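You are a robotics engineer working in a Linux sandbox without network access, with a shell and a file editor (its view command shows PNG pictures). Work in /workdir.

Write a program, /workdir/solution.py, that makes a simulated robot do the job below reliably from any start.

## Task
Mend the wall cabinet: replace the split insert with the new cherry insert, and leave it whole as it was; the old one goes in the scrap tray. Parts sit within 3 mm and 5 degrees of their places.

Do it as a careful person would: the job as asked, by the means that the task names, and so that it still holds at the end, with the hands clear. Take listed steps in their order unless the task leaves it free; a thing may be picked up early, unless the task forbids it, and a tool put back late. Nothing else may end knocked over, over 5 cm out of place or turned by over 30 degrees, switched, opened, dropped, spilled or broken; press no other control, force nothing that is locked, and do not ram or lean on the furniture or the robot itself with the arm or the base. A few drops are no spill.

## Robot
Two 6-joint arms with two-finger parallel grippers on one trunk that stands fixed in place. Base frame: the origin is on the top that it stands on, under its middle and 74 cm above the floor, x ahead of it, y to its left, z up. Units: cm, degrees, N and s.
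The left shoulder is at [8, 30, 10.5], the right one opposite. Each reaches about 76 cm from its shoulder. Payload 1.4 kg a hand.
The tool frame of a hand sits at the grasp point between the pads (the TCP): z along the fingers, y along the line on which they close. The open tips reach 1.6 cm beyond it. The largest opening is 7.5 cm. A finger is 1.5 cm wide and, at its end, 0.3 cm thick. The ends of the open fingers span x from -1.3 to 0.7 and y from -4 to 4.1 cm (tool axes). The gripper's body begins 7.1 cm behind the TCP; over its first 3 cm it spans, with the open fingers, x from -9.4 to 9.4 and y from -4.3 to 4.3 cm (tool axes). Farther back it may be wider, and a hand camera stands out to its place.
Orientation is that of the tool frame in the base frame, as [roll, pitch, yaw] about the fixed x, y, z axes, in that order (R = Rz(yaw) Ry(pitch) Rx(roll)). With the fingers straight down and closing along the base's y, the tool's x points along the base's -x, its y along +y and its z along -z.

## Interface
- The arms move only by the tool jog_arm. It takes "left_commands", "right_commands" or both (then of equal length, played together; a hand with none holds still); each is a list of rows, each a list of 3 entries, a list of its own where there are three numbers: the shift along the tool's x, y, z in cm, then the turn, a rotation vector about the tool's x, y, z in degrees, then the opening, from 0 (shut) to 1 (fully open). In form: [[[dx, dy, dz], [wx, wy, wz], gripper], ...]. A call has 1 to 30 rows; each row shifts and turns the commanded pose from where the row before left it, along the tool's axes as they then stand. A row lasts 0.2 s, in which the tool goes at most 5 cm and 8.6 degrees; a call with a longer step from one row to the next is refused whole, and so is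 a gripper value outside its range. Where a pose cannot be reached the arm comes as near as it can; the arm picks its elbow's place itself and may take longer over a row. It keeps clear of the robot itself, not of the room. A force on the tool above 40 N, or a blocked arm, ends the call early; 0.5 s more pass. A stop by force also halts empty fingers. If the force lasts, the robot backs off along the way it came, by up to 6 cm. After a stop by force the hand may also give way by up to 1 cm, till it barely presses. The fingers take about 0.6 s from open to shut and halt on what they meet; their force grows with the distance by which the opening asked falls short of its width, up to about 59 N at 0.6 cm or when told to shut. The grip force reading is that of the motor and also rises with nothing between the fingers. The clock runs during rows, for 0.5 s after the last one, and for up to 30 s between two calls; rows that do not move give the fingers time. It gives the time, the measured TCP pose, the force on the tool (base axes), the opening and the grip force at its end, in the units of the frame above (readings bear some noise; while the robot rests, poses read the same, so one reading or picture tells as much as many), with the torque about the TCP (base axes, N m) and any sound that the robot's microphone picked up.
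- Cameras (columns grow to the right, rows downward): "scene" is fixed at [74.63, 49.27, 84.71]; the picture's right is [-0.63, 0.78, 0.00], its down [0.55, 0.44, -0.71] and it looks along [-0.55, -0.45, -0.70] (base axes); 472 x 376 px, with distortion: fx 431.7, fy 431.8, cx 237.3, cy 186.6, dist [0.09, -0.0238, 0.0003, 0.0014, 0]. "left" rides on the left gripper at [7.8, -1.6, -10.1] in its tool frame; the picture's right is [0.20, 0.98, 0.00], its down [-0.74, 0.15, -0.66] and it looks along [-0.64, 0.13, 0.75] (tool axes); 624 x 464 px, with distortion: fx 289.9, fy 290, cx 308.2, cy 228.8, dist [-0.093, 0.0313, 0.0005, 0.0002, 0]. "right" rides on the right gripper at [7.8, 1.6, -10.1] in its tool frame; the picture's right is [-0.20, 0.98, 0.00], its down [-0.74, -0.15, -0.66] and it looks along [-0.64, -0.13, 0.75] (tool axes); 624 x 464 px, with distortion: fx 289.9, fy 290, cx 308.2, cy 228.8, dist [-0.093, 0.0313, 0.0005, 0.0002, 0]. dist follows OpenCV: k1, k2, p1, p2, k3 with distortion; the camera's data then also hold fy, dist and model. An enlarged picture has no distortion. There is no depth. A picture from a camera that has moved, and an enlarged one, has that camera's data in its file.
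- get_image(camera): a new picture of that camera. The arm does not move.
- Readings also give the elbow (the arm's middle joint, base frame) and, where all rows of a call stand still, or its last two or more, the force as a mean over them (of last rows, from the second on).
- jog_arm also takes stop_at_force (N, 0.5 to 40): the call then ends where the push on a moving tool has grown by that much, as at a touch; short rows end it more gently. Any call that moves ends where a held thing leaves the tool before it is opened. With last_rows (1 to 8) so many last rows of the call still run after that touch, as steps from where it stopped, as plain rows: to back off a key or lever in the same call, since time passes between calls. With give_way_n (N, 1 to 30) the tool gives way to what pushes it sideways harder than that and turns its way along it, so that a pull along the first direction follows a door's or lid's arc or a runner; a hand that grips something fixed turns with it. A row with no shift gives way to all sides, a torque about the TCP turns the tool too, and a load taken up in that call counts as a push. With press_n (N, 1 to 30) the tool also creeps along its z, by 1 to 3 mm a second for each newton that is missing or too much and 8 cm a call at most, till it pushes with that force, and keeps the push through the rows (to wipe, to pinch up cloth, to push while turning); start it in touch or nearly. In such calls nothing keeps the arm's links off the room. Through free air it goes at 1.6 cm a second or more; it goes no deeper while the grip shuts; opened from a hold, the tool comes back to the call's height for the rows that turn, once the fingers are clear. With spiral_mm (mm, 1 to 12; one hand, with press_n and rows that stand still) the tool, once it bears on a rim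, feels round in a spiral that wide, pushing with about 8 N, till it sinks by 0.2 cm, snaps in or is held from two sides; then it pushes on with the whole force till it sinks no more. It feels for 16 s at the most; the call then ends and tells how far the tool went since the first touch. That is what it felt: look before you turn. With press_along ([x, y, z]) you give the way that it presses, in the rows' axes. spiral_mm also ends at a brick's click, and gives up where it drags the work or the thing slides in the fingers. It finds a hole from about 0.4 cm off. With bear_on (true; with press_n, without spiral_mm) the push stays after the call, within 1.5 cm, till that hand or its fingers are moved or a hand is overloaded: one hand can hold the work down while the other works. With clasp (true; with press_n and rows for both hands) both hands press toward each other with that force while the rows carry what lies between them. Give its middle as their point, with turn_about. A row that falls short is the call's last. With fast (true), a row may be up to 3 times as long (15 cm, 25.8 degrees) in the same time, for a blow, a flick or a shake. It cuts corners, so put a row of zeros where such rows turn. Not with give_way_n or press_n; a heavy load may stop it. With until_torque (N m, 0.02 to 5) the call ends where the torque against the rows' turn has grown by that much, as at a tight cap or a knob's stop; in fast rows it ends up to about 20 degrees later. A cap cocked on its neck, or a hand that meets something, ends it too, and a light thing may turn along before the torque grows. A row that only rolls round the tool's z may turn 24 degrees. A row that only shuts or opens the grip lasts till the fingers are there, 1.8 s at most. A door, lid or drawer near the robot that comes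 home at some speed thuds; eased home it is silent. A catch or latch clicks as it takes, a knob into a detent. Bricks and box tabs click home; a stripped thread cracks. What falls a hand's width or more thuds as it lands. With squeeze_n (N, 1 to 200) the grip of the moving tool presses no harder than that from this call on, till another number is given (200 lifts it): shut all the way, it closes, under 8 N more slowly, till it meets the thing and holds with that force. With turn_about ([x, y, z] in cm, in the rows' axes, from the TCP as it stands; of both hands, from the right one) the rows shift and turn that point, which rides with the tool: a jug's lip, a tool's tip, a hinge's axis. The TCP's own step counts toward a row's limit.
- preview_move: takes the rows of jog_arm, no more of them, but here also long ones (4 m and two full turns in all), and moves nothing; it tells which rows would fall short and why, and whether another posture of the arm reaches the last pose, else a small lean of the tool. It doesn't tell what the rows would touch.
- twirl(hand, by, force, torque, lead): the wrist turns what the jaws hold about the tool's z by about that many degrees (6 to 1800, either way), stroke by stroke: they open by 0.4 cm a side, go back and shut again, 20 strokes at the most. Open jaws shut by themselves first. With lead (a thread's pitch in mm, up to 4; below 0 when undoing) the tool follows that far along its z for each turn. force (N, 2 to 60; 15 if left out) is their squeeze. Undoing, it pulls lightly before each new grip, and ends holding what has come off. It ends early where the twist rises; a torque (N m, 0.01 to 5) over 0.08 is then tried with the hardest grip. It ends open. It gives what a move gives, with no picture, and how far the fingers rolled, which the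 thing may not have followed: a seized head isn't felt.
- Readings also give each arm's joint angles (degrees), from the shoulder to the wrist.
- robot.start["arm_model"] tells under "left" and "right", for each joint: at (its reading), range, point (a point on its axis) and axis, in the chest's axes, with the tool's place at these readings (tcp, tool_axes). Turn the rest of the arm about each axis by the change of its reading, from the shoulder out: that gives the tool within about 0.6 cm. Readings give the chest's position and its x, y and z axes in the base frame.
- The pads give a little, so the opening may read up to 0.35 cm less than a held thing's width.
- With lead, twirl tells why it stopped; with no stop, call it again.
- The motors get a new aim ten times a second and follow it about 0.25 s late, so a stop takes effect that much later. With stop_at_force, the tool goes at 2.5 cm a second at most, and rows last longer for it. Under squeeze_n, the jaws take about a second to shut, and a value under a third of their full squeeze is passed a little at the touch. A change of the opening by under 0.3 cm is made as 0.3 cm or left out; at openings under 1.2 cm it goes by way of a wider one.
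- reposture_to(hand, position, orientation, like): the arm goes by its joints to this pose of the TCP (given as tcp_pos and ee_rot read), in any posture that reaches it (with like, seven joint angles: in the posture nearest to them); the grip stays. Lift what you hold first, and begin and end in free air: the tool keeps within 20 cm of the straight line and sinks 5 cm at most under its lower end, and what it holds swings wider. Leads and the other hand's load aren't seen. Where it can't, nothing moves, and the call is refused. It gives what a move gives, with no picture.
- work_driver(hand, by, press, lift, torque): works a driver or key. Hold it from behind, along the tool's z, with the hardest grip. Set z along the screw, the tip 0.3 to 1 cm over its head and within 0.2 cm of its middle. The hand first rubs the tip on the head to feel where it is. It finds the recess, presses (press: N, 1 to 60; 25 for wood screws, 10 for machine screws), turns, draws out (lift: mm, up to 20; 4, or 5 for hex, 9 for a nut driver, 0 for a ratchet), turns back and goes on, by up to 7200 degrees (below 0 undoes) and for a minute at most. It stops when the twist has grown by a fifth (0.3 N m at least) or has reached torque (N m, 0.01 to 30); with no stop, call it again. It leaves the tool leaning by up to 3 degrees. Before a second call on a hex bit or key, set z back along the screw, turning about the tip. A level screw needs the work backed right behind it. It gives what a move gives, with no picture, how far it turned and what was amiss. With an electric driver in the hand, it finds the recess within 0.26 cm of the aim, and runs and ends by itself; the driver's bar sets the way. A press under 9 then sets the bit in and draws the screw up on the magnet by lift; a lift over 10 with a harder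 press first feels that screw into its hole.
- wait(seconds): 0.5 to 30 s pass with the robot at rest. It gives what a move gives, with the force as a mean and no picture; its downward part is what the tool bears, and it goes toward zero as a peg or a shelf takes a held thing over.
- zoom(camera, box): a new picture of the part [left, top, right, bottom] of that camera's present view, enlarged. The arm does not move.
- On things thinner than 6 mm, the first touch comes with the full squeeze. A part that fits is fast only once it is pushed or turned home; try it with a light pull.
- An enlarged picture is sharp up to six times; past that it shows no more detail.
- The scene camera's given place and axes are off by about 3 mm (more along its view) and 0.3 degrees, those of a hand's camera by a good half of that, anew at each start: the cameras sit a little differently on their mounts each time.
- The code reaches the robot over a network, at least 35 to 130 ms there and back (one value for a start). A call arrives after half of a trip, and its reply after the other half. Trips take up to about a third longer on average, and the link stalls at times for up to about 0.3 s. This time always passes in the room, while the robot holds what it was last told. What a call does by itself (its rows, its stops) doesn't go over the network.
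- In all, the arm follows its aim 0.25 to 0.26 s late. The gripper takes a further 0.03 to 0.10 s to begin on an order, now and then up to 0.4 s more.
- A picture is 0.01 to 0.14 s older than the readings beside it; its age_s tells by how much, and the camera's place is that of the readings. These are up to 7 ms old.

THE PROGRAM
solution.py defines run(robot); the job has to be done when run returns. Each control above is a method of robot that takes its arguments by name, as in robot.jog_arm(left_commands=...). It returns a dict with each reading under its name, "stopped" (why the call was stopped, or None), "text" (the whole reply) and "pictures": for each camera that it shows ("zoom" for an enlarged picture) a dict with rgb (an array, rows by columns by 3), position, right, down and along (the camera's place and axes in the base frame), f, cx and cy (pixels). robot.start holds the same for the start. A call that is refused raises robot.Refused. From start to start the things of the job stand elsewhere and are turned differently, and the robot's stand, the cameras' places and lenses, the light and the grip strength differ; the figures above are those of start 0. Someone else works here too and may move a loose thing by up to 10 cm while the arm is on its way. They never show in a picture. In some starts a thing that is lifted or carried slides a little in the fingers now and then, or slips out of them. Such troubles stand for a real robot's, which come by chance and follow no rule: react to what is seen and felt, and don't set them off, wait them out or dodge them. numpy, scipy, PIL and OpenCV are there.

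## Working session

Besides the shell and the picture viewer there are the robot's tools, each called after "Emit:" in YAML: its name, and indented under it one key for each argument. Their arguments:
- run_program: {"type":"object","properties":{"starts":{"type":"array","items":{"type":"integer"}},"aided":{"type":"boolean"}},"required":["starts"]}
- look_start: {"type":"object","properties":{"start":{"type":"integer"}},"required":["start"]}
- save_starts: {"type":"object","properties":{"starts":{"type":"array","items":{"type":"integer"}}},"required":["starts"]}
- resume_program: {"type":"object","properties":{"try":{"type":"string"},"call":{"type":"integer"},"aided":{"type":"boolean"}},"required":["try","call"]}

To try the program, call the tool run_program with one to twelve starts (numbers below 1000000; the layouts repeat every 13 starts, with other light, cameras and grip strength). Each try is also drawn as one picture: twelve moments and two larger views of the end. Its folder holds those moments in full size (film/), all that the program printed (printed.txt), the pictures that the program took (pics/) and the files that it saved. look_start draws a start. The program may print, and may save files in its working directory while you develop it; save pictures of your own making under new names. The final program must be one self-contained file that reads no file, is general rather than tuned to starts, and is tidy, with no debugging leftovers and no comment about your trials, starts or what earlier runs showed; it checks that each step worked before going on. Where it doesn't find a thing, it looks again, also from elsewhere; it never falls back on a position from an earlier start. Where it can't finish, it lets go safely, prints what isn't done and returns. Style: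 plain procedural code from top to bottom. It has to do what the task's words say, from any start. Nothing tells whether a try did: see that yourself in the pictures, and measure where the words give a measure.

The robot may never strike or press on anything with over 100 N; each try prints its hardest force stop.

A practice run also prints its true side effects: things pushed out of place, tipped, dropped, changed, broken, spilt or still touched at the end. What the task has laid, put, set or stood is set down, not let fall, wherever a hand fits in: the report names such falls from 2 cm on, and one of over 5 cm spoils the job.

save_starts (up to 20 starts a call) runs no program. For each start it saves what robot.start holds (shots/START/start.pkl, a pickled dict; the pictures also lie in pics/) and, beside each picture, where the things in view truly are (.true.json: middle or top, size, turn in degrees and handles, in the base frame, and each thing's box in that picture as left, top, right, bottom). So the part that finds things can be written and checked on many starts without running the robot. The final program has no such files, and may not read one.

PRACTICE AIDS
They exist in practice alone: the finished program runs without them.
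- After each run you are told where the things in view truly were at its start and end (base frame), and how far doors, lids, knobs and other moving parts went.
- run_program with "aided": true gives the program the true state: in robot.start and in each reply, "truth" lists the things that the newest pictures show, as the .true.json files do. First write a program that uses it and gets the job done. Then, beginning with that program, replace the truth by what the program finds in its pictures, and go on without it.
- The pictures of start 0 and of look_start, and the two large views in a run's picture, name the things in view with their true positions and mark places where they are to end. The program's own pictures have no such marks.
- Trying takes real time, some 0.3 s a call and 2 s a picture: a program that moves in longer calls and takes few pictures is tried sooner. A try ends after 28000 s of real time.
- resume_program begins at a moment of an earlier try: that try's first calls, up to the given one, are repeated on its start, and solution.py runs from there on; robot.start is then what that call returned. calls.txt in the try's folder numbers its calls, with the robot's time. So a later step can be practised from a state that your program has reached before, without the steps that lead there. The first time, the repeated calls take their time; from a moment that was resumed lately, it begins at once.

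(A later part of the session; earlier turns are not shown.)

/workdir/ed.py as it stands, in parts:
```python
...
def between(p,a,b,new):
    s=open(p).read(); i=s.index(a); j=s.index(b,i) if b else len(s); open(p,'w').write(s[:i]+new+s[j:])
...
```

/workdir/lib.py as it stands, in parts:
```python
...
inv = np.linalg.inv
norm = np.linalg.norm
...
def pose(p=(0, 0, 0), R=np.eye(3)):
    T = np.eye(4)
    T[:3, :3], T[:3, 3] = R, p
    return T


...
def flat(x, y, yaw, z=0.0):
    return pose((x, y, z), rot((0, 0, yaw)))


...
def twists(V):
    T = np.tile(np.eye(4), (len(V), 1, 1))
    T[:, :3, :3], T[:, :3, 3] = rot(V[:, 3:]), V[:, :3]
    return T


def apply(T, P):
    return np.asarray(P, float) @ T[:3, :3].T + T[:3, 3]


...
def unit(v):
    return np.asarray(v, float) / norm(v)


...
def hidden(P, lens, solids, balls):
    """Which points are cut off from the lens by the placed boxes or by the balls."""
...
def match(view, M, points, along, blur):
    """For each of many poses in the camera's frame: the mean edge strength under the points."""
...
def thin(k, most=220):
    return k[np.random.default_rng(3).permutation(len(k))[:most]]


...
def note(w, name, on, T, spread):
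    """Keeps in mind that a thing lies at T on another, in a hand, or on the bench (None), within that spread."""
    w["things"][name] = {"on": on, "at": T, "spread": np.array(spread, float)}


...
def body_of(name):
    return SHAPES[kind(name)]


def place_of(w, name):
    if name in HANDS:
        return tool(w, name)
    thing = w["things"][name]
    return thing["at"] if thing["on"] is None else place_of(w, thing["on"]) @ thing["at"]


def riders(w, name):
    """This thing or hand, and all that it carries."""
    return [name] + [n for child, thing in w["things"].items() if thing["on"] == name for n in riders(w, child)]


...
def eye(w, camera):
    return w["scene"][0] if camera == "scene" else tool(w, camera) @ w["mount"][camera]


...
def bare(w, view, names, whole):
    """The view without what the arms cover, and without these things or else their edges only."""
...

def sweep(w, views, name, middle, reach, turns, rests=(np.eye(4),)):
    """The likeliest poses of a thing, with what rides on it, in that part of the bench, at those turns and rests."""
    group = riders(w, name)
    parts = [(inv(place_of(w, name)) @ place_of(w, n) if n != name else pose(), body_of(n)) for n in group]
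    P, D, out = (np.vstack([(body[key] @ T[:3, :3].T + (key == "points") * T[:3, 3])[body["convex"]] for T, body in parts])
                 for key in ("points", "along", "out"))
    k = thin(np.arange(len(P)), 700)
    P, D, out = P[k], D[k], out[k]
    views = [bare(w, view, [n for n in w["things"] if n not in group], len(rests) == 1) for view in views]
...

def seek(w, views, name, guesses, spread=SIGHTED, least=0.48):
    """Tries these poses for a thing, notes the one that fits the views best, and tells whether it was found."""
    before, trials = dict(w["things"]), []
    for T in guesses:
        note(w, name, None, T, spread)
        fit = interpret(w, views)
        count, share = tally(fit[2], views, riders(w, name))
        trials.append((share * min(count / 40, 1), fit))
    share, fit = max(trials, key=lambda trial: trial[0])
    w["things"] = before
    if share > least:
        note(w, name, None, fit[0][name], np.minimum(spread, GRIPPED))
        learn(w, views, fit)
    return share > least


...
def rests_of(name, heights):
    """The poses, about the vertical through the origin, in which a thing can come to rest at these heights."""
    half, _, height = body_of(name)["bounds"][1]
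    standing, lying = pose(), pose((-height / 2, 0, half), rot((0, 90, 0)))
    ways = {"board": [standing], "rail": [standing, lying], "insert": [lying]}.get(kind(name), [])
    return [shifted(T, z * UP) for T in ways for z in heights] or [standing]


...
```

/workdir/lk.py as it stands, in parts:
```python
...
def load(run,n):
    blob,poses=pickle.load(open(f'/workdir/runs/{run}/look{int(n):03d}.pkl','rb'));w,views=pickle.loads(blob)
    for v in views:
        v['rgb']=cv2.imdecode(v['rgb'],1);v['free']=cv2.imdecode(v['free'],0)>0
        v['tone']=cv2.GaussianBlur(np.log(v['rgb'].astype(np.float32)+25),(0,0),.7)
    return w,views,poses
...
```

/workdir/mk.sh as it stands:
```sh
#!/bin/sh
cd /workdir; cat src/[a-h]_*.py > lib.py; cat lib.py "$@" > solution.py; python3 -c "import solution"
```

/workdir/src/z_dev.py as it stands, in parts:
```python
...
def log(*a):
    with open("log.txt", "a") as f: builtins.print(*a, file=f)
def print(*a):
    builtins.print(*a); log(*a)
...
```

```bash
cd /workdir && cat src/f_hand.py
```

```text
# ---------------------------------------------------------------- handling

OPENING = 3.5
# For each kind of part: where the fingers may pinch it (x, choices of y and of z), its thickness there, the lift that
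# frees it, the stations at which it is lined up over its seat (y, z, roll, tolerance), the heights to which it is then
# lowered straight, and the height from which its joints take it by themselves.
HANDLING = {
    "board": {"pinch": (4.6, (-1, 0, 1), (2.8,)), "thick": 1.2, "lift": 4.0, "home": 0.4,
              "stations": ((0, 1.65, 0, 0.2), (0, 1.05, 0, 0.07)), "heights": (0,)},
    "rail": {"pinch": (0, (-4, -2.5, 2.5, 4), (1.85,)), "thick": 1.2, "lift": 4.5, "home": 0.4,
             "stations": ((0.3, 3.4, 2.2, 0.2), (0.3, 2.5, 2.2, 0.3), (-0.08, 2.45, 2.2, 0.08), (0, 1.35, 0, 0.07)),
             "heights": (0,)},
    "insert": {"pinch": (0, (-1.5, 0, 1), (5.0, 5.4)), "thick": 0.4, "lift": 8.6, "home": 0.9,
               "stations": ((0, 7.95, 0, 0.1), (0, 6.65, 0, 0.07)), "heights": (5.4, 0)},
}


def handling(name, T):
    """How to handle a part that rests at T; one that has toppled is pinched from above, by the sides that it offers."""
    way = dict(HANDLING[kind(name)], frame=pose(), tilts=range(0, 55, 3))
    if not upright(T):
        bounds = body_of(name)["bounds"]
        R = max(rot([(0, 90, 0), (0, 180, 0), (0, 270, 0)]), key=lambda R: T[2, :3] @ R[:, 2])
        thick, _, height = np.abs(R.T @ (bounds[1] - bounds[0]))
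        way.update(frame=pose(bounds.mean(0), R), tilts=range(0, 22, 3), thick=thick)
        way.update(pinch=(0, (-2, -1, 0, 1, 2), (2.1 - height / 2,)))
    return dict(way, lift=way["lift"] if T[2, 3] > 8 else 3.5, opening=np.clip(way["thick"] + 2.3, OPENING, 7.5))


def plan_grip(w, hand, name, places):
    """The tool's pose on the part that suits all these places best, and the arm's postures there.

    The fingers close across the part, lean along it, and pinch nothing else.
    """
    way, solids = handling(name, places[0]), solids_of(w, name)
    x, shifts, heights = way["pinch"]
    choices = np.array(list(product(shifts, heights, way["tilts"], (-90, 90))))
    G = way["frame"] @ [pose((x, y, z), rot((0, 0, turn)) @ rot((0, 180 - tilt, 0))) for y, z, tilt, turn in choices]
    cost, postures = 0.3 * np.abs(choices[:, 0]) + 0.02 * np.abs(choices[:, 2] - 35), []
    for T in places:
        (Q, low), (above, high) = (solve(w["arm"][hand], A @ G) for A in (T, raised(T, handling(name, T)["lift"] + 1)))
        room = np.minimum(close_clearance(w, hand, Q, way["opening"], solids + [(T, body_of(name)["boxes"])]),
                          close_clearance(w, hand, Q, way["thick"], solids))
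        margin = np.minimum(low, high)
        cost += np.clip(14 - margin, 0, 30) / 6 + 4 * np.maximum(0, 0.6 - room)
        cost += (10 if postures else 100) * ((margin < 0) | (room < 0))
        postures += [Q, above]
    if cost.min() > 100:
        raise Setback("the %s hand finds no grip on the %s" % (hand, name))
    return G[cost.argmin()], np.array(postures)[:, cost.argmin()]


def glance(w, name, *hands):
    """Looks at a thing with the scene camera and these hands."""
    observe(w, name, [take(w, hand) for hand in hands] + [take(w, "scene", span(w, base_of(w, name), 5))])


def measure_hold(w, hand, name, *watchers):
    """Sees how the part lies in the fingers, where it may have slid."""
    doubt(w, name, SLID if gap(w, hand) < 2 else SHAKEN)
    glance(w, name, hand, *watchers)
    if not make_out(w, name):
        raise Setback("the %s is not made out in the fingers" % name)


def pinch(w, hand, name, T, thick):
    """Shuts the fingers on the part, which lies at T; where they miss it, they open and draw back."""
    opening = 7.5 * w["grip"][hand]
    set_grip(w, hand, 0)
    if not max(thick - 0.4, 0.15) < gap(w, hand) < thick + 0.3:
        set_grip(w, hand, opening)
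        glide(w, hand, [drawn_back(tool(w, hand), 5)])
        raise Setback("the fingers missed the %s" % name)
    note(w, name, hand, inv(tool(w, hand)) @ T, GRIPPED)


def fetch(w, hand, name, goals):
    """Grips the part so that it can be brought to these goals, and lifts it free."""
    watchers = [other(hand)] if base_of(w, name) == "carcass" else []
    for _ in range(4):
        T = w["source"] = place_of(w, name)
        way, G = handling(name, T), plan_grip(w, hand, name, [T] + goals if upright(T) else [T])[0]
        set_grip(w, hand, way["opening"])
        go(w, hand, raised(T, 0.4 * way["lift"] + 2.6) @ G)
        glance(w, name, hand, *watchers)
        if not make_out(w, name):
            raise Lost(name)
        mind_groove(w, name)
        if norm(untwist(inv(T) @ place_of(w, name)) * (1, 1, 1, 0.2, 0.2, 0.2)) < 1.2:
            break
    else:
        raise Setback("the %s does not stay in place" % name)
    T = place_of(w, name)
    glide(w, hand, [raised(T, 2) @ G, T @ G], 1.0)
    settle(w, hand, T @ G)
    sink(w, hand, 0 if upright(T) else 1.3)
    pinch(w, hand, name, T, way["thick"])
    G = inv(T) @ tool(w, hand)
    glide(w, hand, [raised(T, 1) @ G], 0.5)
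    settle(w, hand, raised(T, 1) @ G, 0.2, 1)
    glide(w, hand, [raised(T, way["lift"]) @ G], 1.0)
    doubt(w, "carcass", NUDGED if watchers else STILL)
    measure_hold(w, hand, name, *watchers)
    doubt(w, "carcass", STILL)
    stuck = watchers and came_along(w, w["last"][name] @ inv(T))
    if stuck:
        touch_down(w, hand, name, T)
        release(w, hand, name, "carcass", inv(place_of(w, "carcass")) @ T, GRIPPED)
        raise Setback("the %s came up with the %s" % (stuck, name))


def came_along(w, move):
    """A part of the cabinet that the last look shows to have made that move, if there is one."""
    for name in riders(w, "carcass"):
        stayed, moved = (edge_score(w, name, T) for T in (w["last"][name], move @ w["last"][name]))
        if moved > max(stayed + 0.1, 0.45):
            return name
    return None


def carrying(w, name, T):
    """The tool's pose that brings the held part to T."""
    return T @ inv(w["things"][name]["at"])


def touch_down(w, hand, name, T):
    """Lowers the held part to T, and on until what is under it bears it."""
    glide(w, hand, [shifted(carrying(w, name, T), (0, 0, 0.4))], 0.5)
    Q = solve(w["arm"][hand], carrying(w, name, T), angles(w, hand))[0]
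    follow(w, hand, chain(w["ideal"][hand], Q)[0], 0.3, 1.0, 1)
    sink(w, hand, 1.7)


def release(w, hand, name, on, T, spread):
    """Opens the fingers, with the part now at T on that thing, and lifts them off it."""
    note(w, name, on, T, spread)
    set_grip(w, hand, OPENING)
    glide(w, hand, [shifted(tool(w, hand), (0, 0, 5))], 1.5)


def park(w, hand, name, on, T):
    """Stands the held part at T on that thing, or on the bench."""
    go(w, hand, shifted(carrying(w, name, place_of(w, on) @ T if on else T), (0, 0, 4)))
    measure_hold(w, hand, name)
    if on:
        glance(w, on, hand)
    touch_down(w, hand, name, place_of(w, on) @ T if on else T)
    release(w, hand, name, on, T, NUDGED)
    glance(w, name, hand)
    doubt(w, name, RESTING)


def bare_place(w, hand, name, G, least):
    """The roomiest bare place, with at least that much to spare, at which the hand gripping at G can stand the part."""
    taken = ~w["bare"]
    for foot in [w["arm"][side]["point"][0] for side in HANDS] + [np.zeros(3)]:
        taken |= norm(BENCH[..., :2] - foot[:2], axis=2) < 9
    for thing in set(w["things"]) - set(riders(w, name)):
        taken |= box_distance(BENCH, place_of(w, thing), body_of(thing)["bounds"]) < 2
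    room = np.subtract(*(cv2.distanceTransform(cells.astype(np.uint8), cv2.DIST_L2, 5) for cells in (~taken, taken)))

    def room_at(P):
        return room[tuple((P[..., k] - BENCH[0, 0, k]).round().astype(int).clip(0, room.shape[k] - 1) for k in (0, 1))]

    (x0, y0, _), (x1, y1, _) = body_of(name)["bounds"]
    spots = BENCH[(room > x1 + least - 1) & (BENCH[..., 0] > 3) & (BENCH[..., 0] < 44)]
    if not len(spots):
        return None
    places = twists(np.array([(*spot, 0, 0, turn) for spot in spots for turn in range(-180, 180, 10)]))
    places = places[room_at(placed(places, np.array([(0, y0 + x1, 0), (0, y1 - x1, 0)]))).min(1) > x1 + least - 1]
    spare = room_at(placed(places, np.mgrid[x0:x1:5j, y0:y1:13j, 0:1].reshape(3, -1).T))
    merit = np.minimum(spare.min(1), 3) + 2 * np.minimum(spare, 4).mean(1)
    merit -= 0.1 * np.maximum(0, norm(places[:, :3, 3] - w["arm"][hand]["point"][0], axis=1) - 35)
    merit += 0.2 * np.minimum(box_distance(places[:, :3, 3], place_of(w, "carcass"), SHAPES["carcass"]["bounds"]), 22)
    k = np.argsort(-merit)[:1500]
    k = k[spare[k].min(1) >= least]
    if not len(k):
        return None
    (Q, low), (_, high) = (solve(w["arm"][hand], pose((0, 0, z)) @ places[k] @ G) for z in (0, 6))
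    solids = [(T, [bounds]) for T, bounds in obstacles(w) if bounds[1, 2] > 1.5]
    ease = np.minimum(np.minimum(low, high) / 5, close_clearance(w, hand, Q, OPENING, solids) - 0.5)
    return places[k[np.argmax(merit[k] + np.minimum(ease, 2.5) - 99 * (ease <= 0))]] if ease.max() > 0 else None


def find_parking(w, hand, name, G):
    """Looks over the bench on this hand's side till it shows a bare place for the part."""
    for x, y, side, rise, least in ((18, 50, 0, 75, 2), (8, 50, 45, 65, 2), (26, 48, 0, 50, 1), (15, 40, 90, 60, -2)):
        spot = bare_place(w, hand, name, G, 2)
        if spot is None:
            face(w, hand, flat(x, y * w["arm"][hand]["side"], 0), corners(box(-15, 15, -10, 10, 0, 0)), side, rise, 38)
            views = [take(w, hand), take(w, "scene")]
            learn(w, views)
            map_bench(w, views)
            spot = bare_place(w, hand, name, G, least)
        if spot is not None:
            return spot
    raise Setback("there is no bare place for the %s" % name)


def tray_stand(w, hand, name, G):
    """The best pose in which to stand an insert, gripped at G, aslant at a wall of the tray, and its pose once it lies."""
    ways = [way for way in product((-1, 1), (0, 180), (55, 62, 70), (-1, -0.4, 0, 0.4, 1), (-8, 0, 8), (-8, 0, 8))
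            if abs(way[3] + way[0] * way[4] / 8) < 1.5]
    feet = np.array([place_of(w, "tray") @ flat((abs(yaw) / 10 - 3.7) * side, y, yaw, 0.5) for side, _, _, y, yaw, _ in ways])
    stands = feet @ [pose((0, 0, abs(roll) / 10), rot((0, side * (90 - slope), 0)) @ rot((roll, 0, 0)) @ rot((0, 0, turn)))
                     for side, turn, slope, _, _, roll in ways]
    side, turn, slope, y, yaw, roll = np.transpose(ways)
    away, ease = side[:, None] * feet[:, :3, 0], np.full(len(ways), 10)
    for d in (0 * away, 0 * away + 4.5 * UP, 4 * away):
        Q, margin = solve(w["arm"][hand], twists(np.c_[d, 0 * d]) @ stands @ G)
        ease = np.min([ease, margin, 15 * close_clearance(w, hand, Q, 4, solids_of(w, name, "tray"))], axis=0)
    k = np.argmax(ease - 0.1 * slope - np.abs(y) - 0.25 * np.abs(yaw) - 0.35 * np.abs(roll))
    return stands[k], feet[k] @ pose(0.1 * UP, rot((0, 90 * side[k], 0)) @ rot((0, 0, turn[k])))


def lay_in_tray(w, hand, name):
    """Stands the insert aslant at one wall of the tray and lets it down along the lower finger."""
    for _ in range(3):
        before = place_of(w, "tray")
        stand, _ = tray_stand(w, hand, name, inv(w["things"][name]["at"]))
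        go(w, hand, shifted(carrying(w, name, stand), 4.5 * UP))
        measure_hold(w, hand, name)
        doubt(w, "tray", NUDGED)
        glance(w, "tray", hand)
        doubt(w, "tray", STILL)
        if norm(before[:3, 3] - place_of(w, "tray")[:3, 3]) < 1.5:
            break
    stand, lying = tray_stand(w, hand, name, inv(w["things"][name]["at"]))
    G, away = carrying(w, name, stand), lying[:3, 2]
    if norm(untwist(inv(tool(w, hand)) @ G)[3:]) > 20:
        go(w, hand, shifted(G, 4.5 * UP))
    glide(w, hand, [shifted(G, 3 * UP)], 1.0)
    settle(w, hand, shifted(G, 3 * UP), 0.15)
    glide(w, hand, [G], 0.5)
    if norm(tool(w, hand)[:3, 3] - G[:3, 3]) > 0.6:
        raise Setback("the %s has not come down into the tray" % name)
    tip = apply(tool(w, hand), (-0.5, 0, 1.7)) - 2 * np.sign(stand[2, 0]) * stand[:3, 0] - lying[:3, 3]
    note(w, name, "tray", inv(place_of(w, "tray")) @ lying, (0.1, 0.7, 0.5, 4, 2, 0.5))
    set_grip(w, hand, 4)
    G = shifted(tool(w, hand), (7.3 - tip @ away) * away + (1.3 - tip[2]) * UP)
    glide(w, hand, [G], 0.5)
    glide(w, hand, [shifted(G, 3.5 * UP + 0.5 * away)], 1.5)
    if not lies_in_tray(w, hand, name):
        raise Lost(name)


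def in_tray(w, name):
    P = apply(inv(place_of(w, "tray")) @ place_of(w, name), body_of(name)["bounds"].mean(0))
    return (np.abs(P) < (2.5, 3, 2.2)).all()


def lies_in_tray(w, hand, name):
    """Looks into the tray for the insert and its split."""
    for side, rise in ((0, 65), (70, 60)):
        face(w, hand, flat(*place_of(w, "tray")[:2, 3], 0), corners(box(-9, 9, -9, 9, 0, 2)), side, rise, 28)
        glance(w, name, hand)
        if in_tray(w, name) and seen(w, name)[1] > 0.4 and max(crack_depths(w, w["views"], name), default=0) > 0.3:
            doubt(w, name, RESTING)
            return True
    return False


def seat_of(w, seat):
    """Where a part belongs. An insert goes by the grooves of the muntin and the stile, which have some play."""
    T = place_of(w, "carcass") @ SEATS[seat]
    if kind(seat) != "insert":
        return T
    side = np.sign(SEATS[seat][1, 3])
    a = apply(place_of(w, "muntin"), (0, 0.7 * side, 5.8))
    b = apply(place_of(w, seat.replace("insert", "stile")), (0, -0.8, 14.4))
    return flat(*(a + b)[:2] / 2, np.degrees(np.arctan2(*(side * (b - a))[1::-1])) - 90, T[2, 3])


def watch_seat(w, hand, name, seat, swing=0):
    """Posts the other hand, unless it is there already, where it sees this seat's joints and leaves room for the work."""
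    watcher, C, y = other(hand), place_of(w, "carcass"), SEATS[seat][1, 3]
    if w["post"] is not None and not swing:
        if w["post"][0] == (watcher, y) and norm(untwist(inv(C @ w["post"][1]) @ tool(w, watcher))) < 5:
            return
    planned = plan_grip(w, hand, name, [seat_of(w, seat)])[1]
    if kind(seat) == "insert":
        face(w, watcher, C, corners(box(4.6, 4.6, y - 8, y + 8, 16, 23)), 25 + swing, 35, 24, planned)
    else:
        face(w, watcher, C, corners(box(-6, 6, -16, 16, 10, 23)), 45 + swing, 15, 32, planned)
    w["post"] = (watcher, y), inv(C) @ tool(w, watcher)


def peer(w, hand, name, seat):
    """Looks closely at the joints; gives the part's offset from its seat."""
    C, watcher, y = place_of(w, "carcass"), other(hand), SEATS[seat][1, 3]
    side = w["arm"][watcher]["side"]
    if kind(seat) == "insert":
        details = [(watcher, box(3.6, 5.6, end - 2.5, end + 2.5, 16, 21)) for end in (y - 5.75, y + 5.75)]
        details.append((hand, box(2.6, 6.6, y + 5.75 * side - 3, y + 5.75 * side + 3, 15.5, 21.5)))
    else:
        details = [(watcher, box(2.6, 6.6, -2 * side, -16 * side, 17, 23)), (watcher, box(-2, 6, 10 * side, 16 * side, 17, 23))]
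    views = [take(w, hand), take(w, watcher), take(w, "scene", apply(C, corners(box(-6, 6, -16, 16, 6, 27))))]
    observe(w, "carcass", views + [take(w, camera, apply(C, corners(b))) for camera, b in details])
    if not make_out(w, name):
        raise Setback("the %s is not made out at its seat" % name) if holds(w, hand) else Lost(name)
    return untwist(inv(seat_of(w, seat)) @ w["last"][name])


def line_up(w, hand, name, seat, y, z, roll, tolerance):
    """Corrects and looks until the held part hangs at this station over its seat; gives its offset from the seat."""
    length, station = body_of(name)["bounds"][1, 1], np.array([0, y, z, roll, 0, 0])
    for look in range(5):
        glide(w, hand, [seat_of(w, seat) @ twist(station) @ inv(w["last"][name]) @ tool(w, hand)], 0.4)
        d = peer(w, hand, name, seat) - station
        across, upward = abs(d[0]) + np.radians(abs(d[5])) * length, abs(d[2]) + np.radians(abs(d[3])) * length
        if max(across, abs(d[1]), upward / 3) < tolerance * (1 + 0.2 * look) and upward < 0.45:
            break
        if d[2] > 0.2 and upward > (0.55 if look else 0.9):
            raise Setback("the %s has caught on the way in" % name)
    return d + station


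def misfit(name, d):
    """How far the part's farthest corner lies from its place, for that offset."""
    P = corners(body_of(name)["bounds"])
    return norm(apply(twist(d), P) - P, axis=1).max()


def fit(w, hand, name, seat):
    """Lines the held part up with its joints, lowers it into them and presses it home."""
    way = HANDLING[kind(name)]
    watch_seat(w, hand, name, seat)
    G = carrying(w, name, raised(seat_of(w, seat), way["lift"] + 0.9))
    if norm(tool(w, hand)[:2, 3] - G[:2, 3]) < 2.5:
        glide(w, hand, [shifted(tool(w, hand), (G[2, 3] - tool(w, hand)[2, 3]) * UP), G], 1.0)
    else:
        go(w, hand, G)
    measure_hold(w, hand, name, other(hand))
    for station in way["stations"]:
        d = line_up(w, hand, name, seat, *station)
    for height in way["heights"]:
        glide(w, hand, [shifted(tool(w, hand), (height - d[2]) * UP)], 0.8 if d[2] - height > 2 else 0.3)
        d = peer(w, hand, name, seat)
        if d[2] > height + (0.4 if height else way["home"]):
            raise Setback("the %s did not go in" % name)
    follow(w, hand, [shifted(reading(w, hand), -0.6 * UP)], 0.3, 1.0, 1)
    release(w, hand, name, "carcass", SEATS[seat], GRIPPED)
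    if misfit(name, peer(w, hand, name, seat)) > 0.25:
        raise Setback("the %s does not sit right" % name)
```

```bash
cd /workdir && cat src/g_rescue.py src/h_job.py src/z_dev.py lk.py ed.py
```

```text
# ---------------------------------------------------------------- mishaps

def rests_of(name, heights):
    """The poses, about the vertical through the origin, in which a thing can come to rest at these heights."""
    half, _, height = body_of(name)["bounds"][1]
    standing, lying = pose(), pose((-height / 2, 0, half), rot((0, 90, 0)))
    ways = {"board": [standing], "rail": [standing, lying], "insert": [lying]}.get(kind(name), [])
    return [shifted(T, z * UP) for T in ways for z in heights] or [standing]


def regain(w, name, likely):
    """Looks from several sides for a thing that has slipped away or been moved; it may be at one of the likely poses."""
    for hand in HANDS:
        if w["grip"][hand] == 0 and not holds(w, hand):
            set_grip(w, hand, OPENING)
            glide(w, hand, [shifted(tool(w, hand), 3 * UP)])
    T, C = place_of(w, name), place_of(w, "carcass")
    hand, spot = "left" if T[1, 3] > 0 else "right", flat(*T[:2, 3], 0)
    top = 20.5 if box_distance(spot[:3, 3], C, SHAPES["carcass"]["bounds"]) < 4 else 0
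    likely = [A for A in likely if norm((A - T)[:2, 3]) < 6]
    for side, rise, reach in ((0, 55, 15), (70, 45, 15), (-40, 45, 30), (140, 60, 30)):
        face(w, hand, spot, corners(box(-12, 12, -15, 15, 0, top)), side + w["chance"].uniform(-15, 15), rise, 20 + reach)
        views = [take(w, camera) for camera in HANDS]
        views.append(take(w, "scene", apply(spot, corners(box(-reach, reach, -reach, reach, 0, top + 4)))))
        turns = heading(T) + np.arange(-90, 90, 5)
        guesses = sweep(w, views, name, T[:2, 3], (reach, reach), turns, rests_of(name, {0, 1.3, top}))
        if seek(w, views, name, likely + guesses, FALLEN if kind(name) in HANDLING else SIGHTED, 0.52):
            break
    else:
        raise Trouble("the %s was not found again" % name)
    if kind(name) == "insert" and place_of(w, name)[2, 2] < 0:
        turn_over(w, name)
    if place_of(w, name)[2, 3] > 8:
        note(w, name, "carcass", inv(place_of(w, "carcass")) @ place_of(w, name), GRIPPED)


def end_grips(name, end, side):
    """Grips across a part's faces from beyond one of its ends, with the camera above (side 1) or below it."""
    _, length, height = body_of(name)["bounds"][1]
    turn = rot((0, 0, 90 * end * side)) @ rot((0, 180, 0))
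    return [pose((0, end * (length - 1.6), height / 2), rot((-end * swing, 0, 0)) @ turn) for swing in (50, 65, 80)]


def apart(A, a, B, b):
    """For rows of two sets of balls: the least distance between the sets."""
    return (norm(A[:, :, None] - B[:, None], axis=3) - a[:, None] - b).min((1, 2))


def meeting(w, name, grips):
    """The posture in which the holder had best offer the part, low over the bench, and the other hand's grip there."""
    giver, held, rng = w["things"][name]["on"], w["things"][name]["at"], w["chance"]
    taker, arm = other(giver), w["arm"][giver]
    alone = obstacles(w), (np.full((1, 1, 3), np.inf), 0)
    Q, k = rng.uniform(*arm["range"].T, (200000, 6)), rng.integers(len(grips), size=200000)
    for spread in (12, 8, 5, 3, 0):
        M = np.vstack([chain(arm, rows)[0] @ held for rows in np.array_split(Q, 20)])
        n = np.flatnonzero(inside(M[:, :3, 3], box(10, 31, -36, 36, 6, 42)[None]))
        n = n[leeway(arm, Q[n]) > 3][:4000]
        Q, k, M = Q[n], k[n], M[n]
        stops = [solve(arm, drawn_back(M @ inv(held), 7), Q)]
        stops += [solve(w["arm"][taker], drawn_back(M @ grips[k], distance)) for distance in (0, 8)]
        margin = np.min([leeway(arm, Q)] + [margin for _, margin in stops], axis=0)
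        n = np.argsort(-margin)[:500]
        Q, k, M, (back, near, far) = Q[n], k[n], M[n], (postures[n] for postures, _ in stops)
        ease = [margin[n] / 4, clearance(w, giver, Q, alone), clearance(w, giver, back, alone)]
        A, a = balls(w, giver, Q)
        for postures in (near, far):
            B, b, _ = arm_balls(w["arm"][taker], postures, OPENING)
            ease += [clearance(w, taker, postures, alone), apart(A, a, B[:, b > 3], b[b > 3]), apart(A[:, a > 3], a[a > 3], B, b)]
        ease = np.min(ease, axis=0)
        best = np.argsort(M[:, 2, 3] / 40 - np.minimum(ease, 3.5))[:40]
        Q, k = np.r_[Q[best], np.repeat(Q[best], 40, 0) + spread * rng.normal(size=(1600, 6))], np.r_[k[best], np.repeat(k[best], 40)]
    return (Q[0], grips[k[0]]) if ease[best[0]] > 0.8 else None


def hand_over(w, name, choices):
    """Passes the part to the other hand, which takes a grip from the first of the choices that the two can manage."""
    giver, held = w["things"][name]["on"], w["things"][name]["at"]
    taker = other(giver)
    A, B = hand_balls(w["arm"][giver]["side"], gap(w, giver)), hand_balls(w["arm"][taker]["side"], OPENING)
    for grips in map(np.array, choices):
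        grips = grips[apart(A[None, :, :3], A[:, 3], placed(held @ grips, B[:, :3]), B[:, 3]) > 0.6]
        plan = len(grips) and meeting(w, name, grips)
        if plan:
            break
    else:
        raise Setback("the hands find no way to pass the %s on" % name)
    q, G = plan
    M = chain(w["arm"][giver], q)[0][0] @ held
    set_grip(w, taker, OPENING)
    face(w, taker, pose(), apply(M, corners(body_of(name)["bounds"])), 80, 35, 36, q)
    travel(w, giver, q)
    measure_hold(w, giver, name, taker)
    go(w, taker, drawn_back(place_of(w, name) @ G, 8))
    for distance in (4, 0):
        measure_hold(w, giver, name, taker)
        if mind_groove(w, name):
            return
        T = eye(w, taker) @ inv(w["last"][taker]) @ w["last"][name]
        glide(w, taker, [drawn_back(T @ G, distance)], 1.0)
        settle(w, taker, drawn_back(T @ G, distance))
    pinch(w, taker, name, T, HANDLING[kind(name)]["thick"])
    set_grip(w, giver, gap(w, giver) + 2.5)
    glide(w, giver, [drawn_back(tool(w, giver), 7)], 1.0)
    measure_hold(w, taker, name, giver)


def take_hold(w, hand, name, goal):
    """Gets the part into this hand with the grip that the work needs; a toppled one goes by way of the other hand."""
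    if w["things"][name]["on"] not in HANDS:
        try:
            plan_grip(w, hand, name, [place_of(w, name)])
        except Setback:
            if name == "board":
                raise
            fetch(w, other(hand), name, [])
        else:
            fetch(w, hand, name, [goal])
    for _ in range(6):
        G = inv(w["things"][name]["at"])
        if holds(w, hand) and G[2, 2] < -0.3 and abs(G[1, 3]) < body_of(name)["bounds"][1, 1] - 2.5:
            return
        work = plan_grip(w, hand, name, [goal])[0]
        end = np.copysign(1, work[1, 2]) * (1 if holds(w, hand) else -1)
        spare = [end_grips(name, way * end, side) for way in (1, -1) for side in (1, -1)]
        hand_over(w, name, spare if holds(w, hand) else [[work]] + spare)
    raise Setback("the %s hand gets no good grip on the %s" % (hand, name))


def move_part(w, hand, name, seat, goal, finish, arrived):
    """Fetches a part from its seat or for it, finishes with it as told, and starts again where a step has not worked."""
    lost = None
    for attempt in range(9):
        try:
            if lost:
                regain(w, lost, [w["source"], seat_of(w, seat)] if lost == name else [])
                lost = None
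                if arrived():
                    return
            if upright(place_of(w, name)):
                watch_seat(w, hand, name, seat, w["chance"].uniform(-20, 20) if attempt % 3 == 2 else 0)
            take_hold(w, hand, name, goal())
            return finish()
        except Setback as setback:
            print("Trying again: %s." % setback)
            lost = setback.args[0] if isinstance(setback, Lost) else lost
    raise Trouble("the %s could not be brought to its place" % name)


def let_go(w, hand):
    """Sets down what the hand still holds, on bare bench if there is a way, and lifts the hand clear."""
    name = holds(w, hand)
    if name:
        with suppress(Trouble):
            spot = bare_place(w, hand, name, inv(w["things"][name]["at"]), 0)
            if spot is not None:
                go(w, hand, shifted(carrying(w, name, spot), 2 * UP))
        with suppress(Trouble):
            sink(w, hand, 45)
        note(w, name, None, place_of(w, name), GRIPPED)
    with suppress(Trouble):
        set_grip(w, hand, gap(w, hand) + 2.5)
        glide(w, hand, [shifted(tool(w, hand), 5 * UP)])


# ---------------------------------------------------------------- the job

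def find_all(w):
    find_cabinet(w)
    w["split"] = study_cabinet(w)
    find_supplies(w)
    w["fitter"] = "left" if place_of(w, "rack")[1, 3] > 0 else "right"
    w["porter"] = other(w["fitter"])
    find_new_insert(w, w["fitter"])


def take_off_board(w):
    hand = w["porter"]
    spot = find_parking(w, hand, "board", plan_grip(w, hand, "board", [place_of(w, "board")])[0])
    move_part(w, hand, "board", "board", lambda: spot, lambda: park(w, hand, "board", None, spot), lambda: False)


def take_off_rail(w):
    hand, spot = w["porter"], pose((-1.5, 0, 1.2))
    move_part(w, hand, "rail", "rail", lambda: place_of(w, "board") @ spot, lambda: park(w, hand, "rail", "board", spot),
              lambda: base_of(w, "rail") == "rail" and not holds(w, hand))


def scrap_split_insert(w):
    hand, name = w["fitter"], w["split"]
    G = plan_grip(w, hand, name, [seat_of(w, name)])[0]
    move_part(w, hand, name, name, lambda: tray_stand(w, hand, name, G)[0], lambda: lay_in_tray(w, hand, name),
              lambda: in_tray(w, name))


def put_in(w, hand, name, seat):
    move_part(w, hand, name, seat, lambda: seat_of(w, seat), lambda: fit(w, hand, name, seat),
              lambda: not holds(w, hand) and misfit(name, untwist(inv(seat_of(w, seat)) @ place_of(w, name))) < 0.25)
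    note(w, name, "carcass", SEATS[seat], SEATED)


def fit_new_insert(w):
    put_in(w, w["fitter"], "new insert", w["split"])


def put_back_rail(w):
    put_in(w, w["porter"], "rail", "rail")


def put_back_board(w):
    put_in(w, w["porter"], "board", "board")


def inspect(w):
    """Takes the hands away and sees that every part of the cabinet sits in its place."""
    for hand in HANDS:
        face(w, hand, place_of(w, "carcass"), corners(box(-6, 6, -16, 16, 8, 22)), 35, 30, 34)
    seats = dict(SEATS, **{"new insert": SEATS[w["split"]]})
    parts = riders(w, "carcass")[1:]
    for name in parts:
        doubt(w, name, GRIPPED)
    glance(w, "carcass", *HANDS)
    for name in parts:
        count, share = seen(w, name)
        if misfit(name, untwist(inv(seats[name]) @ w["things"][name]["at"])) > 0.35 or count > 30 and share < 0.3:
            raise Trouble("the %s is not seen in its place" % name)


STEPS = [("find the cabinet, the new insert and the tray", find_all), ("take off the top board", take_off_board),
         ("take off the top rail", take_off_rail), ("lay the split insert in the tray", scrap_split_insert),
         ("fit the new insert", fit_new_insert), ("put back the top rail", put_back_rail),
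         ("put back the top board", put_back_board), ("see that the cabinet is whole", inspect)]


def perform(w, step):
    """Does a step of the job, up to three times where it meets with a setback."""
    for _ in range(2):
        try:
            return step(w)
        except Setback as setback:
            print("Trying again: %s." % setback)
    return step(w)


def run(robot):
    w = begin(robot)
    for number, (_, step) in enumerate(STEPS):
        try:
            perform(w, step)
        except Trouble as trouble:
            for hand in HANDS:
                let_go(w, hand)
            print("Stopped: %s. Not done: %s." % (trouble, "; ".join(title for title, _ in STEPS[number:])))
            return
    print("The cabinet is mended.")


# ---- dev hooks
import pickle, time, traceback, resource
np.set_printoptions(precision=2, suppress=True, linewidth=200)
import builtins
def log(*a):
    with open("log.txt", "a") as f: builtins.print(*a, file=f)
def print(*a):
    builtins.print(*a); log(*a)
_N, _C, _S = [0], [0], [None]
def _short(n): return n[:3] if " " not in n else n[0] + n.split()[1][:2]
_route = route
def route(w, hand, goal, keep):
    Q = _route(w, hand, goal, keep)
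    if Q is None: log("   no route at keep", keep)
    return Q
def _keep(w):
    keep = {k: v for k, v in w.items() if k not in ("robot", "lens", "views")}
    keep["now"] = {k: v for k, v in w["now"].items() if k != "pictures"}
    return keep
_interpret = interpret
def interpret(w, views):
    out = _interpret(w, views); _S[0] = out[2]; return out
_learn = learn
def learn(w, views, fit=None):
    _N[0] += 1
    slim = [{k: v for k, v in view.items() if type(k) is str and k != "tone"} for view in views]
    for v in slim: v["rgb"] = cv2.imencode(".jpg", v["rgb"], [1, 97])[1]; v["free"] = cv2.imencode(".png", v["free"].astype(np.uint8))[1]
    blob = pickle.dumps((_keep(w), slim))
    before = {h: tool(w, h) for h in HANDS}
    t0 = time.process_time()
    fit = fit or interpret(w, views); _S[0] = fit[2]; _learn(w, views, fit)
    pickle.dump((blob, w["last"]), open("look%03d.pkl" % _N[0], "wb"))
    txt = " L%03d t%.0f c%d %.1fs" % (_N[0], w["now"]["t"], _C[0], time.process_time() - t0)
    for c in sorted({v["camera"] for v in views}):
        txt += " %s%d/%.2f" % (c[0].upper(), *tally(_S[0], views, list(w["things"]), c))
        if c in HANDS:
            d = untwist(inv(before[c]) @ w["last"][c] @ inv(w["mount"][c])); txt += "(%.1f,%.1f)" % (norm(d[:3]), norm(d[3:]))
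    log(txt, "|", " ".join("%s%d/%.2f" % (_short(n), c, s) for n, (c, s) in w["fit"].items() if c > 12 and ("stile" not in n and n != "muntin")))
_call = call
def call(w, name, **args):
    _C[0] += 1
    r = _call(w, name, **args)
    if r.get("stopped"): print("   STOP c%d" % _C[0], r["stopped"][:110])
    if name == "jog_arm" and not r.get("stopped") and "out of reach" in r["text"]: log("   SHORT c%d" % _C[0], r["text"].split("arm can:")[1][:110].replace("\n", " "))
    for k in r:
        if "sound" in k or "heard" in k: print("   SOUND c%d" % _C[0], k, r[k])
    return r
def _loud(name, show):
    f = globals()[name]
    def g(*a, **k):
        r = f(*a, **k); log("   " + name, show(r, *a)); return r
    globals()[name] = g
def _p(T): return untwist(T).round(2)
_loud("tray_stand", lambda r, w, *a: _p(inv(place_of(w, "tray")) @ r[0]))
_loud("peer", lambda r, *a: r)
_loud("seek", lambda r, w, v, name, *a: (name, bool(r), name in w["things"] and _p(place_of(w, name))))
_loud("sweep", lambda r, *a: [np.r_[T[:3, 3], heading(T), T[2, 2]].round(1).tolist() for T in r])
_loud("groove_depths", lambda r, *a: np.array(r))
_loud("meeting", lambda r, w, n, g: r and (_p(chain(w["arm"][w["things"][n]["on"]], r[0])[0][0] @ w["things"][n]["at"]), r[1][:3, 3], r[1][:3, 2]))
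_loud("pinch", lambda r, w, h, n, *a: (h, n, "gap", gap(w, h), "c%d" % _C[0]))
_loud("regain", lambda r, w, n, *a: (n, _p(place_of(w, n)), "c%d" % _C[0]))
_loud("crack_depths", lambda r, w, v, n: (n, np.array(r)))
_loud("bare_place", lambda r, *a: r is not None and _p(r))
_loud("plan_grip", lambda r, w, h, n, p: (n, r[0][:3, 3], round(float(np.degrees(np.arccos(-r[0][2, 2])))), leeway(w["arm"][h], r[1]).round()))
_loud("find_new_insert", lambda r, w, v: _p(w["things"]["new insert"]["at"]))
_loud("inspect", lambda r, w: {_short(n): round(float(misfit(n, untwist(inv(SEATS.get(n, SEATS[w["split"]])) @ w["things"][n]["at"]))), 2) for n in riders(w, "carcass")[1:]})
STEPS[-1] = (STEPS[-1][0], inspect)
_loud("release", lambda r, w, h, n, *a: (n, "c%d" % _C[0]))
_measure = measure_hold
def measure_hold(w, hand, name, *a):
    A = w["things"][name]["at"]; _measure(w, hand, name, *a); log("   hold", name, _p(inv(A) @ w["things"][name]["at"]), "gap", gap(w, hand))
def checkpoint(w, tag):
    pickle.dump((dict(_keep(w), lens=w["lens"]), _C[0], _N[0]), open("cp_%s.pkl" % tag, "wb")); log("== step", tag, "call", _C[0], "t", w["now"]["t"], "MB", resource.getrusage(0).ru_maxrss // 1024)
def restore(robot, path):
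    w, _C[0], _N[0] = pickle.load(open("/workdir/runs/" + path, "rb")); w["robot"] = robot; w.setdefault("post", None)
    if isinstance(w.get("source", {}), dict): w["source"] = pose()
    print("resumed off by", [_p(inv(reading(w, h)) @ reading({"now": robot.start}, h)) for h in HANDS]); w["now"] = robot.start
    return w
DROPS, _STEP = {}, [0]
_lead = lead
def lead(w, hand, Q, step, turn):
    if holds(w, hand) and _STEP[0] in DROPS and len(Q) > 12 and step > 0.95 and turn == 2 * step:
        f = DROPS.pop(_STEP[0])
        _lead(w, hand, Q[:max(1, int(len(Q) * f))], step, turn)
        print("   INJECT drop", holds(w, hand), _p(place_of(w, holds(w, hand))), "c%d" % _C[0])
        call(w, "jog_arm", **{hand + "_commands": [[[0, 0, 0], [0, 0, 0], 0.5]] * 4 + [[[0, 0, 0], [0, 0, 0], 0]] * 4})
        check_holds(w)
    return _lead(w, hand, Q, step, turn)
def setup(robot): pass
RESUME, LAST = None, 99
def run(robot):
    setup(robot); import os; log(os.getcwd())
    w = restore(robot, "%s/cp_%d.pkl" % RESUME) if RESUME else begin(robot)
    for number, (title, step) in enumerate(STEPS):
        if number < (RESUME[1] if RESUME else 0) or number > LAST: continue
        checkpoint(w, number); _STEP[0] = number
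        try: perform(w, step)
        except Exception as e:
            print("FAILED", title, traceback.format_exc()[-300:]); log(traceback.format_exc()); checkpoint(w, "end")
            if isinstance(e, Trouble):
                for hand in HANDS: let_go(w, hand)
            return
    checkpoint(w, "end")
    print("DONE"); log({n: np.r_[place_of(w, n)[:3, 3], heading(place_of(w, n))].round(1).tolist() for n in ("carcass", "tray", "rack")})
"""lk.py run look... [-o] : montage of a look's views (with -o: overlay)"""
import sys,pickle,cv2,numpy as np,lib as S,dbg
from mont import mont
def load(run,n):
    blob,poses=pickle.load(open(f'/workdir/runs/{run}/look{int(n):03d}.pkl','rb'));w,views=pickle.loads(blob)
    for v in views:
        v['rgb']=cv2.imdecode(v['rgb'],1);v['free']=cv2.imdecode(v['free'],0)>0
        v['tone']=cv2.GaussianBlur(np.log(v['rgb'].astype(np.float32)+25),(0,0),.7)
    return w,views,poses
def over(w,v,poses,scale):
    im=cv2.resize(v['rgb'][:,:,::-1],None,fx=scale,fy=scale,interpolation=cv2.INTER_CUBIC)
    bodies={n:S.body_of(n) for n,t in w['things'].items()};solids=[(poses[n],b['boxes']) for n,b in bodies.items()];cam=poses[v['camera']]
    for n,b in bodies.items():
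        c={'carcass':(0,255,0),'board':(255,0,255),'rail':(255,128,0),'insert':(0,0,255)}.get(S.kind(n),(0,255,255))
        k=S.visible(v,cam,poses[n],b,solids)
        for u in (S.project(v,S.apply(S.inv(cam)@poses[n],b['points'][k]))+.5)*scale-.5: cv2.circle(im,tuple((u*16).astype(int)),12,c,-1,cv2.LINE_AA,4)
    return im
if __name__=='__main__':
    a=[x for x in sys.argv[1:] if x[0]!='-'];ims=[];run=a[0]
    for n in a[1:]:
        if '_' in n: run=n;continue
        n,_,sel=n.partition(':');w,views,poses=load(run,n)
        for i,v in enumerate(views):
            if sel and str(i) not in sel: continue
            s=min(660/v['rgb'].shape[1],520/v['rgb'].shape[0])
            ims.append(over(w,v,poses,s) if '-o' in sys.argv else cv2.resize(v['rgb'][:,:,::-1],None,fx=s,fy=s,interpolation=cv2.INTER_CUBIC))
    mont(ims,'/workdir/v/m.png',min(3,len(ims)) if len(ims)!=4 else 2)
def sub(p,old,new,cnt=1):
    s=open(p).read(); assert s.count(old)>=1,(p,old); open(p,'w').write(s.replace(old,new) if cnt==0 else s.replace(old,new,cnt))
def between(p,a,b,new):
    s=open(p).read(); i=s.index(a); j=s.index(b,i) if b else len(s); open(p,'w').write(s[:i]+new+s[j:])
A,B,C,D,E,F,G,Z=['src/'+n for n in('a_base.py','b_motion.py','c_vision.py','d_world.py','e_find.py','f_hand.py','h_job.py','z_dev.py')]
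R='src/g_rescue.py'
```

```bash
cd /workdir && nproc && free -g | head -2 && ls runs | tail -8 && cut -c1-220 runs/022_start223/log.txt | head -24; ls runs/021_start221/pics | tail -12; tail -22 runs/021_start221/log.txt | cut -c1-200
```

```text
2
               total        used        free      shared  buff/cache   available
Mem:               3           0           3           0           0           3
020_start13
021_start221
021_start223
021_start227
021_start228
021_start229
021_start233
022_start223
/workdir/runs/022_start223
resumed off by [array([ 0.04,  0.02, -0.01, -0.06, -0.1 , -0.08]), array([ 0.02,  0.01,  0.01,  0.  ,  0.  , -0.  ])]
== step 5 call 209 t 445.3 MB 92
   plan_grip ('rail', array([0.  , 2.5 , 1.85]), 36, array([27., 14.]))
   plan_grip ('rail', array([ 0.  , -2.5 ,  1.85]), 36, array([21., 20.]))
   plan_grip ('rail', array([0.  , 2.5 , 1.85]), 36, array([19., 27., 27., 14.]))
 L035 t477 c217 0.0s R260/0.90(0.1,0.1) S401/0.93 | boa486/0.95 rai169/0.84
   groove_depths [0.01 0.02]
   pinch ('right', 'rail', 'gap', 1.17, 'c221')
 L036 t488 c226 0.0s R224/0.83(0.0,0.1) S417/0.88 | boa475/0.94 rai161/0.63
   hold rail [-0.08 -0.01 -0.08 -0.1   0.01  0.21] gap 1.17
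   INJECT drop rail [ 13.83 -49.71   7.2   -5.62   4.12 -83.56] c227
Trying again: the rail is not where it was.
   sweep [[21.0, -39.1, 0.6, -90.1, 0.0], [25.4, -39.1, 0.6, -89.8, 0.0], [8.2, -65.2, 1.3, -89.8, 1.0]]
 L037 t514 c236 0.1s L1060/0.63(0.1,0.2) R370/0.85(0.2,0.3) S294/0.87 | car576/0.63 boa484/0.87 rai221/0.77 rin13/0.51 rac139/0.56 tra58/0.54 nin24/0.51
   seek ('rail', True, array([ 13.01, -49.42,   1.33,   4.2 ,   2.73, -84.48]))
   regain ('rail', array([ 13.01, -49.42,   1.33,   4.2 ,   2.73, -84.48]), 'c236')
   plan_grip ('rail', array([0.  , 2.5 , 1.85]), 36, array([22., 22.]))
   plan_grip ('rail', array([0.  , 2.5 , 1.85]), 36, array([22., 22., 27., 14.]))
   sweep [[9.0, -65.4, 1.3, -89.8, 1.0], [3.3, -65.4, 1.3, -90.1, 1.0], [1.5, -65.4, 1.3, -90.1, 1.0]]
   seek ('rail', False, array([ 13.01, -49.42,   1.33,   4.2 ,   2.73, -84.48]))
 L038 t548 c244 0.0s R304/0.76(0.1,0.1) S456/0.86 | boa502/0.95 rai251/0.57
 L039 t548 c244 0.0s R304/0.76(0.0,0.0) S462/0.92 | boa502/0.95 rai257/0.70
   groove_depths [0.   0.02]
068_left.json
068_left.png
069_zoom.json
069_zoom.png
077_scene.json
077_scene.png
078_left.json
078_left.png
079_right.json
079_right.png
080_zoom.json
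080_zoom.png
   plan_grip ('board', array([4.6, 0. , 2.8]), 48, array([29., 17.]))
   bare_place False
 L009 t144 c33 1.3s R14/0.92(0.0,0.0) S588/0.77 | car217/0.73 boa154/0.69 rai21/0.92 rac118/0.89 tra13/0.66 nin24/0.88
   bare_place [ 15. -55.   0.   0.   0. -90.]
   plan_grip ('board', array([4.6, 0. , 2.8]), 48, array([29., 17.]))
   plan_grip ('board', array([4.6, 0. , 2.8]), 48, array([29., 17., 24., 24.]))
 L010 t162 c41 0.1s L1118/0.71(0.2,0.3) R172/0.76(0.2,0.5) S760/0.87 | car778/0.80 boa754/0.72 rai92/0.96 rac115/0.88 nin57/0.74
 L011 t175 c52 0.0s L1315/0.70(0.1,0.1) R101/0.90(0.1,0.1) S910/0.87 | car983/0.78 boa692/0.75 rai286/0.70 rac82/0.93 nin41/0.68
   hold board [-0.   -0.02 -0.06 -0.05 -0.54 -0.24] gap 1.16
   STOP c55 stopped in row 5 (right hand): the held thing left the tool; the commanded pose is now the measured one
   SOUND c55 heard thud
Trying again: the right hand lost its hold.
 L012 t199 c61 5.2s L1112/0.61(0.0,0.0) R0/0.00(0.0,0.0) S1302/0.70 | car1004/0.76 boa744/0.36 rai134/0.92 rac136/0.84 tra72/0.80 nin57/0.78
FAILED take off the top board ^^^^^^^^^^^^^^^^^^^^^^^^^^^^^^^^^^^^^^^^^^^^^^^
  File "solution.py", line 1550, in move_part
    regain(w, hand, name)
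    ~~~~~~^^^^^^^^^^^^^^^
  File "solution.py", line 1541, in regain
    raise Trouble("the %s fell and was not found" % name)
<run_path>.Trouble: the board fell and was not found

== step end call 61 t 199.2 MB 258
```

```bash
cd /workdir && cp -r src src_ctx5 && cat > /tmp/e.py <<'EOF'
from ed import *
between(E, "def sweep(", "def seek(", '''def sweep(w, views, name, middle, reach, turns, rests=(np.eye(4),), pull=0.0):
    """The likeliest poses of a thing, with what rides on it, in that part of the bench, at those turns and rests.

    Edges that run on beyond the thing's ends count against a pose, and so does, by pull, each cm from the middle.
    """
    group = riders(w, name)
    parts = [(inv(place_of(w, name)) @ place_of(w, n) if n != name else pose(), body_of(n)) for n in group]
    P, D, out = (np.vstack([(body[key] @ T[:3, :3].T + (key == "points") * T[:3, 3])[body["convex"]] for T, body in parts])
                 for key in ("points", "along", "out"))
    k = thin(np.arange(len(P)), 700)
    P, D, out = P[k], D[k], out[k]
    last, beyond = (np.abs(D[:, 1]) > 0.9) & (np.abs(P[:, 1]) > P[:, 1].max() - 2.5), P + 3.5 * np.sign(P) * (0, 1, 0)
    views = [bare(w, view, [n for n in w["things"] if n not in group], len(rests) == 1) for view in views]
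    solids, shown = [(T, body["boxes"]) for T, body in parts], {}

    def best_near(x, y, turn, rest, shifts, swings, blur, most, count):
        V = np.array([(x + u, y + v, 0, 0, 0, turn + a) for u in shifts for v in shifts for a in swings])
        T, scores = twists(V) @ rests[rest], -pull * norm(V[:, :2] - middle, axis=1)
        for view, camera in views:
            lens = apply(inv(flat(x, y, turn) @ rests[rest]), camera[:3, 3])
            key = tuple(np.round(3 * unit(lens)))
            if key not in shown:
                shown[key] = np.flatnonzero(~hidden(P + 0.02 * out, lens, solids, None))
            pixels = min((1, 2, 4, 8), key=lambda b: abs(np.log(b * norm(lens) / (blur * view["f"]))))
            k, n = shown[key][:most], shown[key][last[shown[key]]][:most // 5]
            scores = scores + match(view, inv(camera) @ T, P[k], D[k], pixels)
            scores = scores - 0.4 * match(view, inv(camera) @ T, beyond[n], D[n], pixels) if pull else scores
        return [(scores[k], *V[k, [0, 1, 5]], rest) for k in np.argsort(-scores)[:count]]

    tiles = [c + 15 * (np.arange(n) - (n - 1) / 2) for c, n in zip(middle, np.ceil(np.divide(reach, 7.5)))]
    found = [row for way in product(*tiles, turns, range(len(rests)))
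             for row in best_near(*way, np.linspace(-6.75, 6.75, 10), [0], 1.0, 90, 3)]
    for step, count, most in ((0.5, 60 + 20 * len(rests), 150), (0.25, 15, 400), (0.12, 6, 400)):
        steps = step * np.arange(-2, 3)
        finer = [best_near(*row[1:], steps, 3 * steps, step, most, 1)[0] for row in sorted(found, reverse=True)[:count]]
        found = []
        for row in sorted(finer, reverse=True):
            if all(norm(np.subtract(row, better)[1:] / (1, 1, 4, 0.5)) > 1.2 for better in found):
                found.append(row)
    if DEBUG: print(np.array(found).round(2))
    return [flat(x, y, turn) @ rests[rest] for score, x, y, turn, rest in found[:3] if score > found[0][0] - 0.06]

DEBUG = 0

''')
EOF
python3 /tmp/e.py && ./mk.sh && cat > t_fall.py <<'EOF'
import sys,time,lib as S,lk,numpy as np
np.set_printoptions(precision=2,suppress=True,linewidth=200)
S.DEBUG=1
w,views,poses=lk.load('022_start223',37)
S.note(w,'rail',None,S.flat(13.8,-49.7,-83.5),S.GRIPPED)
for pull in (0,1e-6,0.01):
    t=time.time()
    S.sweep(w,views,'rail',(13.8,-49.7),(15,15),-83.5+np.arange(-90,90,5),S.rests_of('rail',{0,1.3}),pull)
    print(time.time()-t)
EOF
python3 t_fall.py
```

```text
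[[  0.89  19.81 -40.58 -90.     2.  ]
 [  0.87  20.05 -40.95 -90.     3.  ]
 [  0.86  25.42 -40.58 -89.64   2.  ]
 [  0.85   8.17 -65.2  -90.     1.  ]
 [  0.78   6.31 -65.33 -90.     0.  ]
 [  0.76   8.56 -65.33 -89.75   0.  ]]
3.6290955543518066
[[  0.87  19.8  -40.58 -90.     2.  ]
 [  0.84  20.05 -40.95 -90.     3.  ]
 [  0.78  16.3  -40.95 -90.     3.  ]
 [  0.74  20.17 -48.95 -84.61   1.  ]
 [  0.68  19.93 -48.83 -84.28   0.  ]]
4.107219696044922
[[  0.76  19.8  -40.58 -90.     2.  ]
 [  0.74  20.05 -40.95 -90.     3.  ]
 [  0.69  16.3  -40.95 -90.     3.  ]
 [  0.68  20.17 -48.95 -84.61   1.  ]
 [  0.64  13.68 -49.45 -84.61   0.  ]
 [  0.63  13.68 -49.57 -84.64   1.  ]]
4.172822713851929
```

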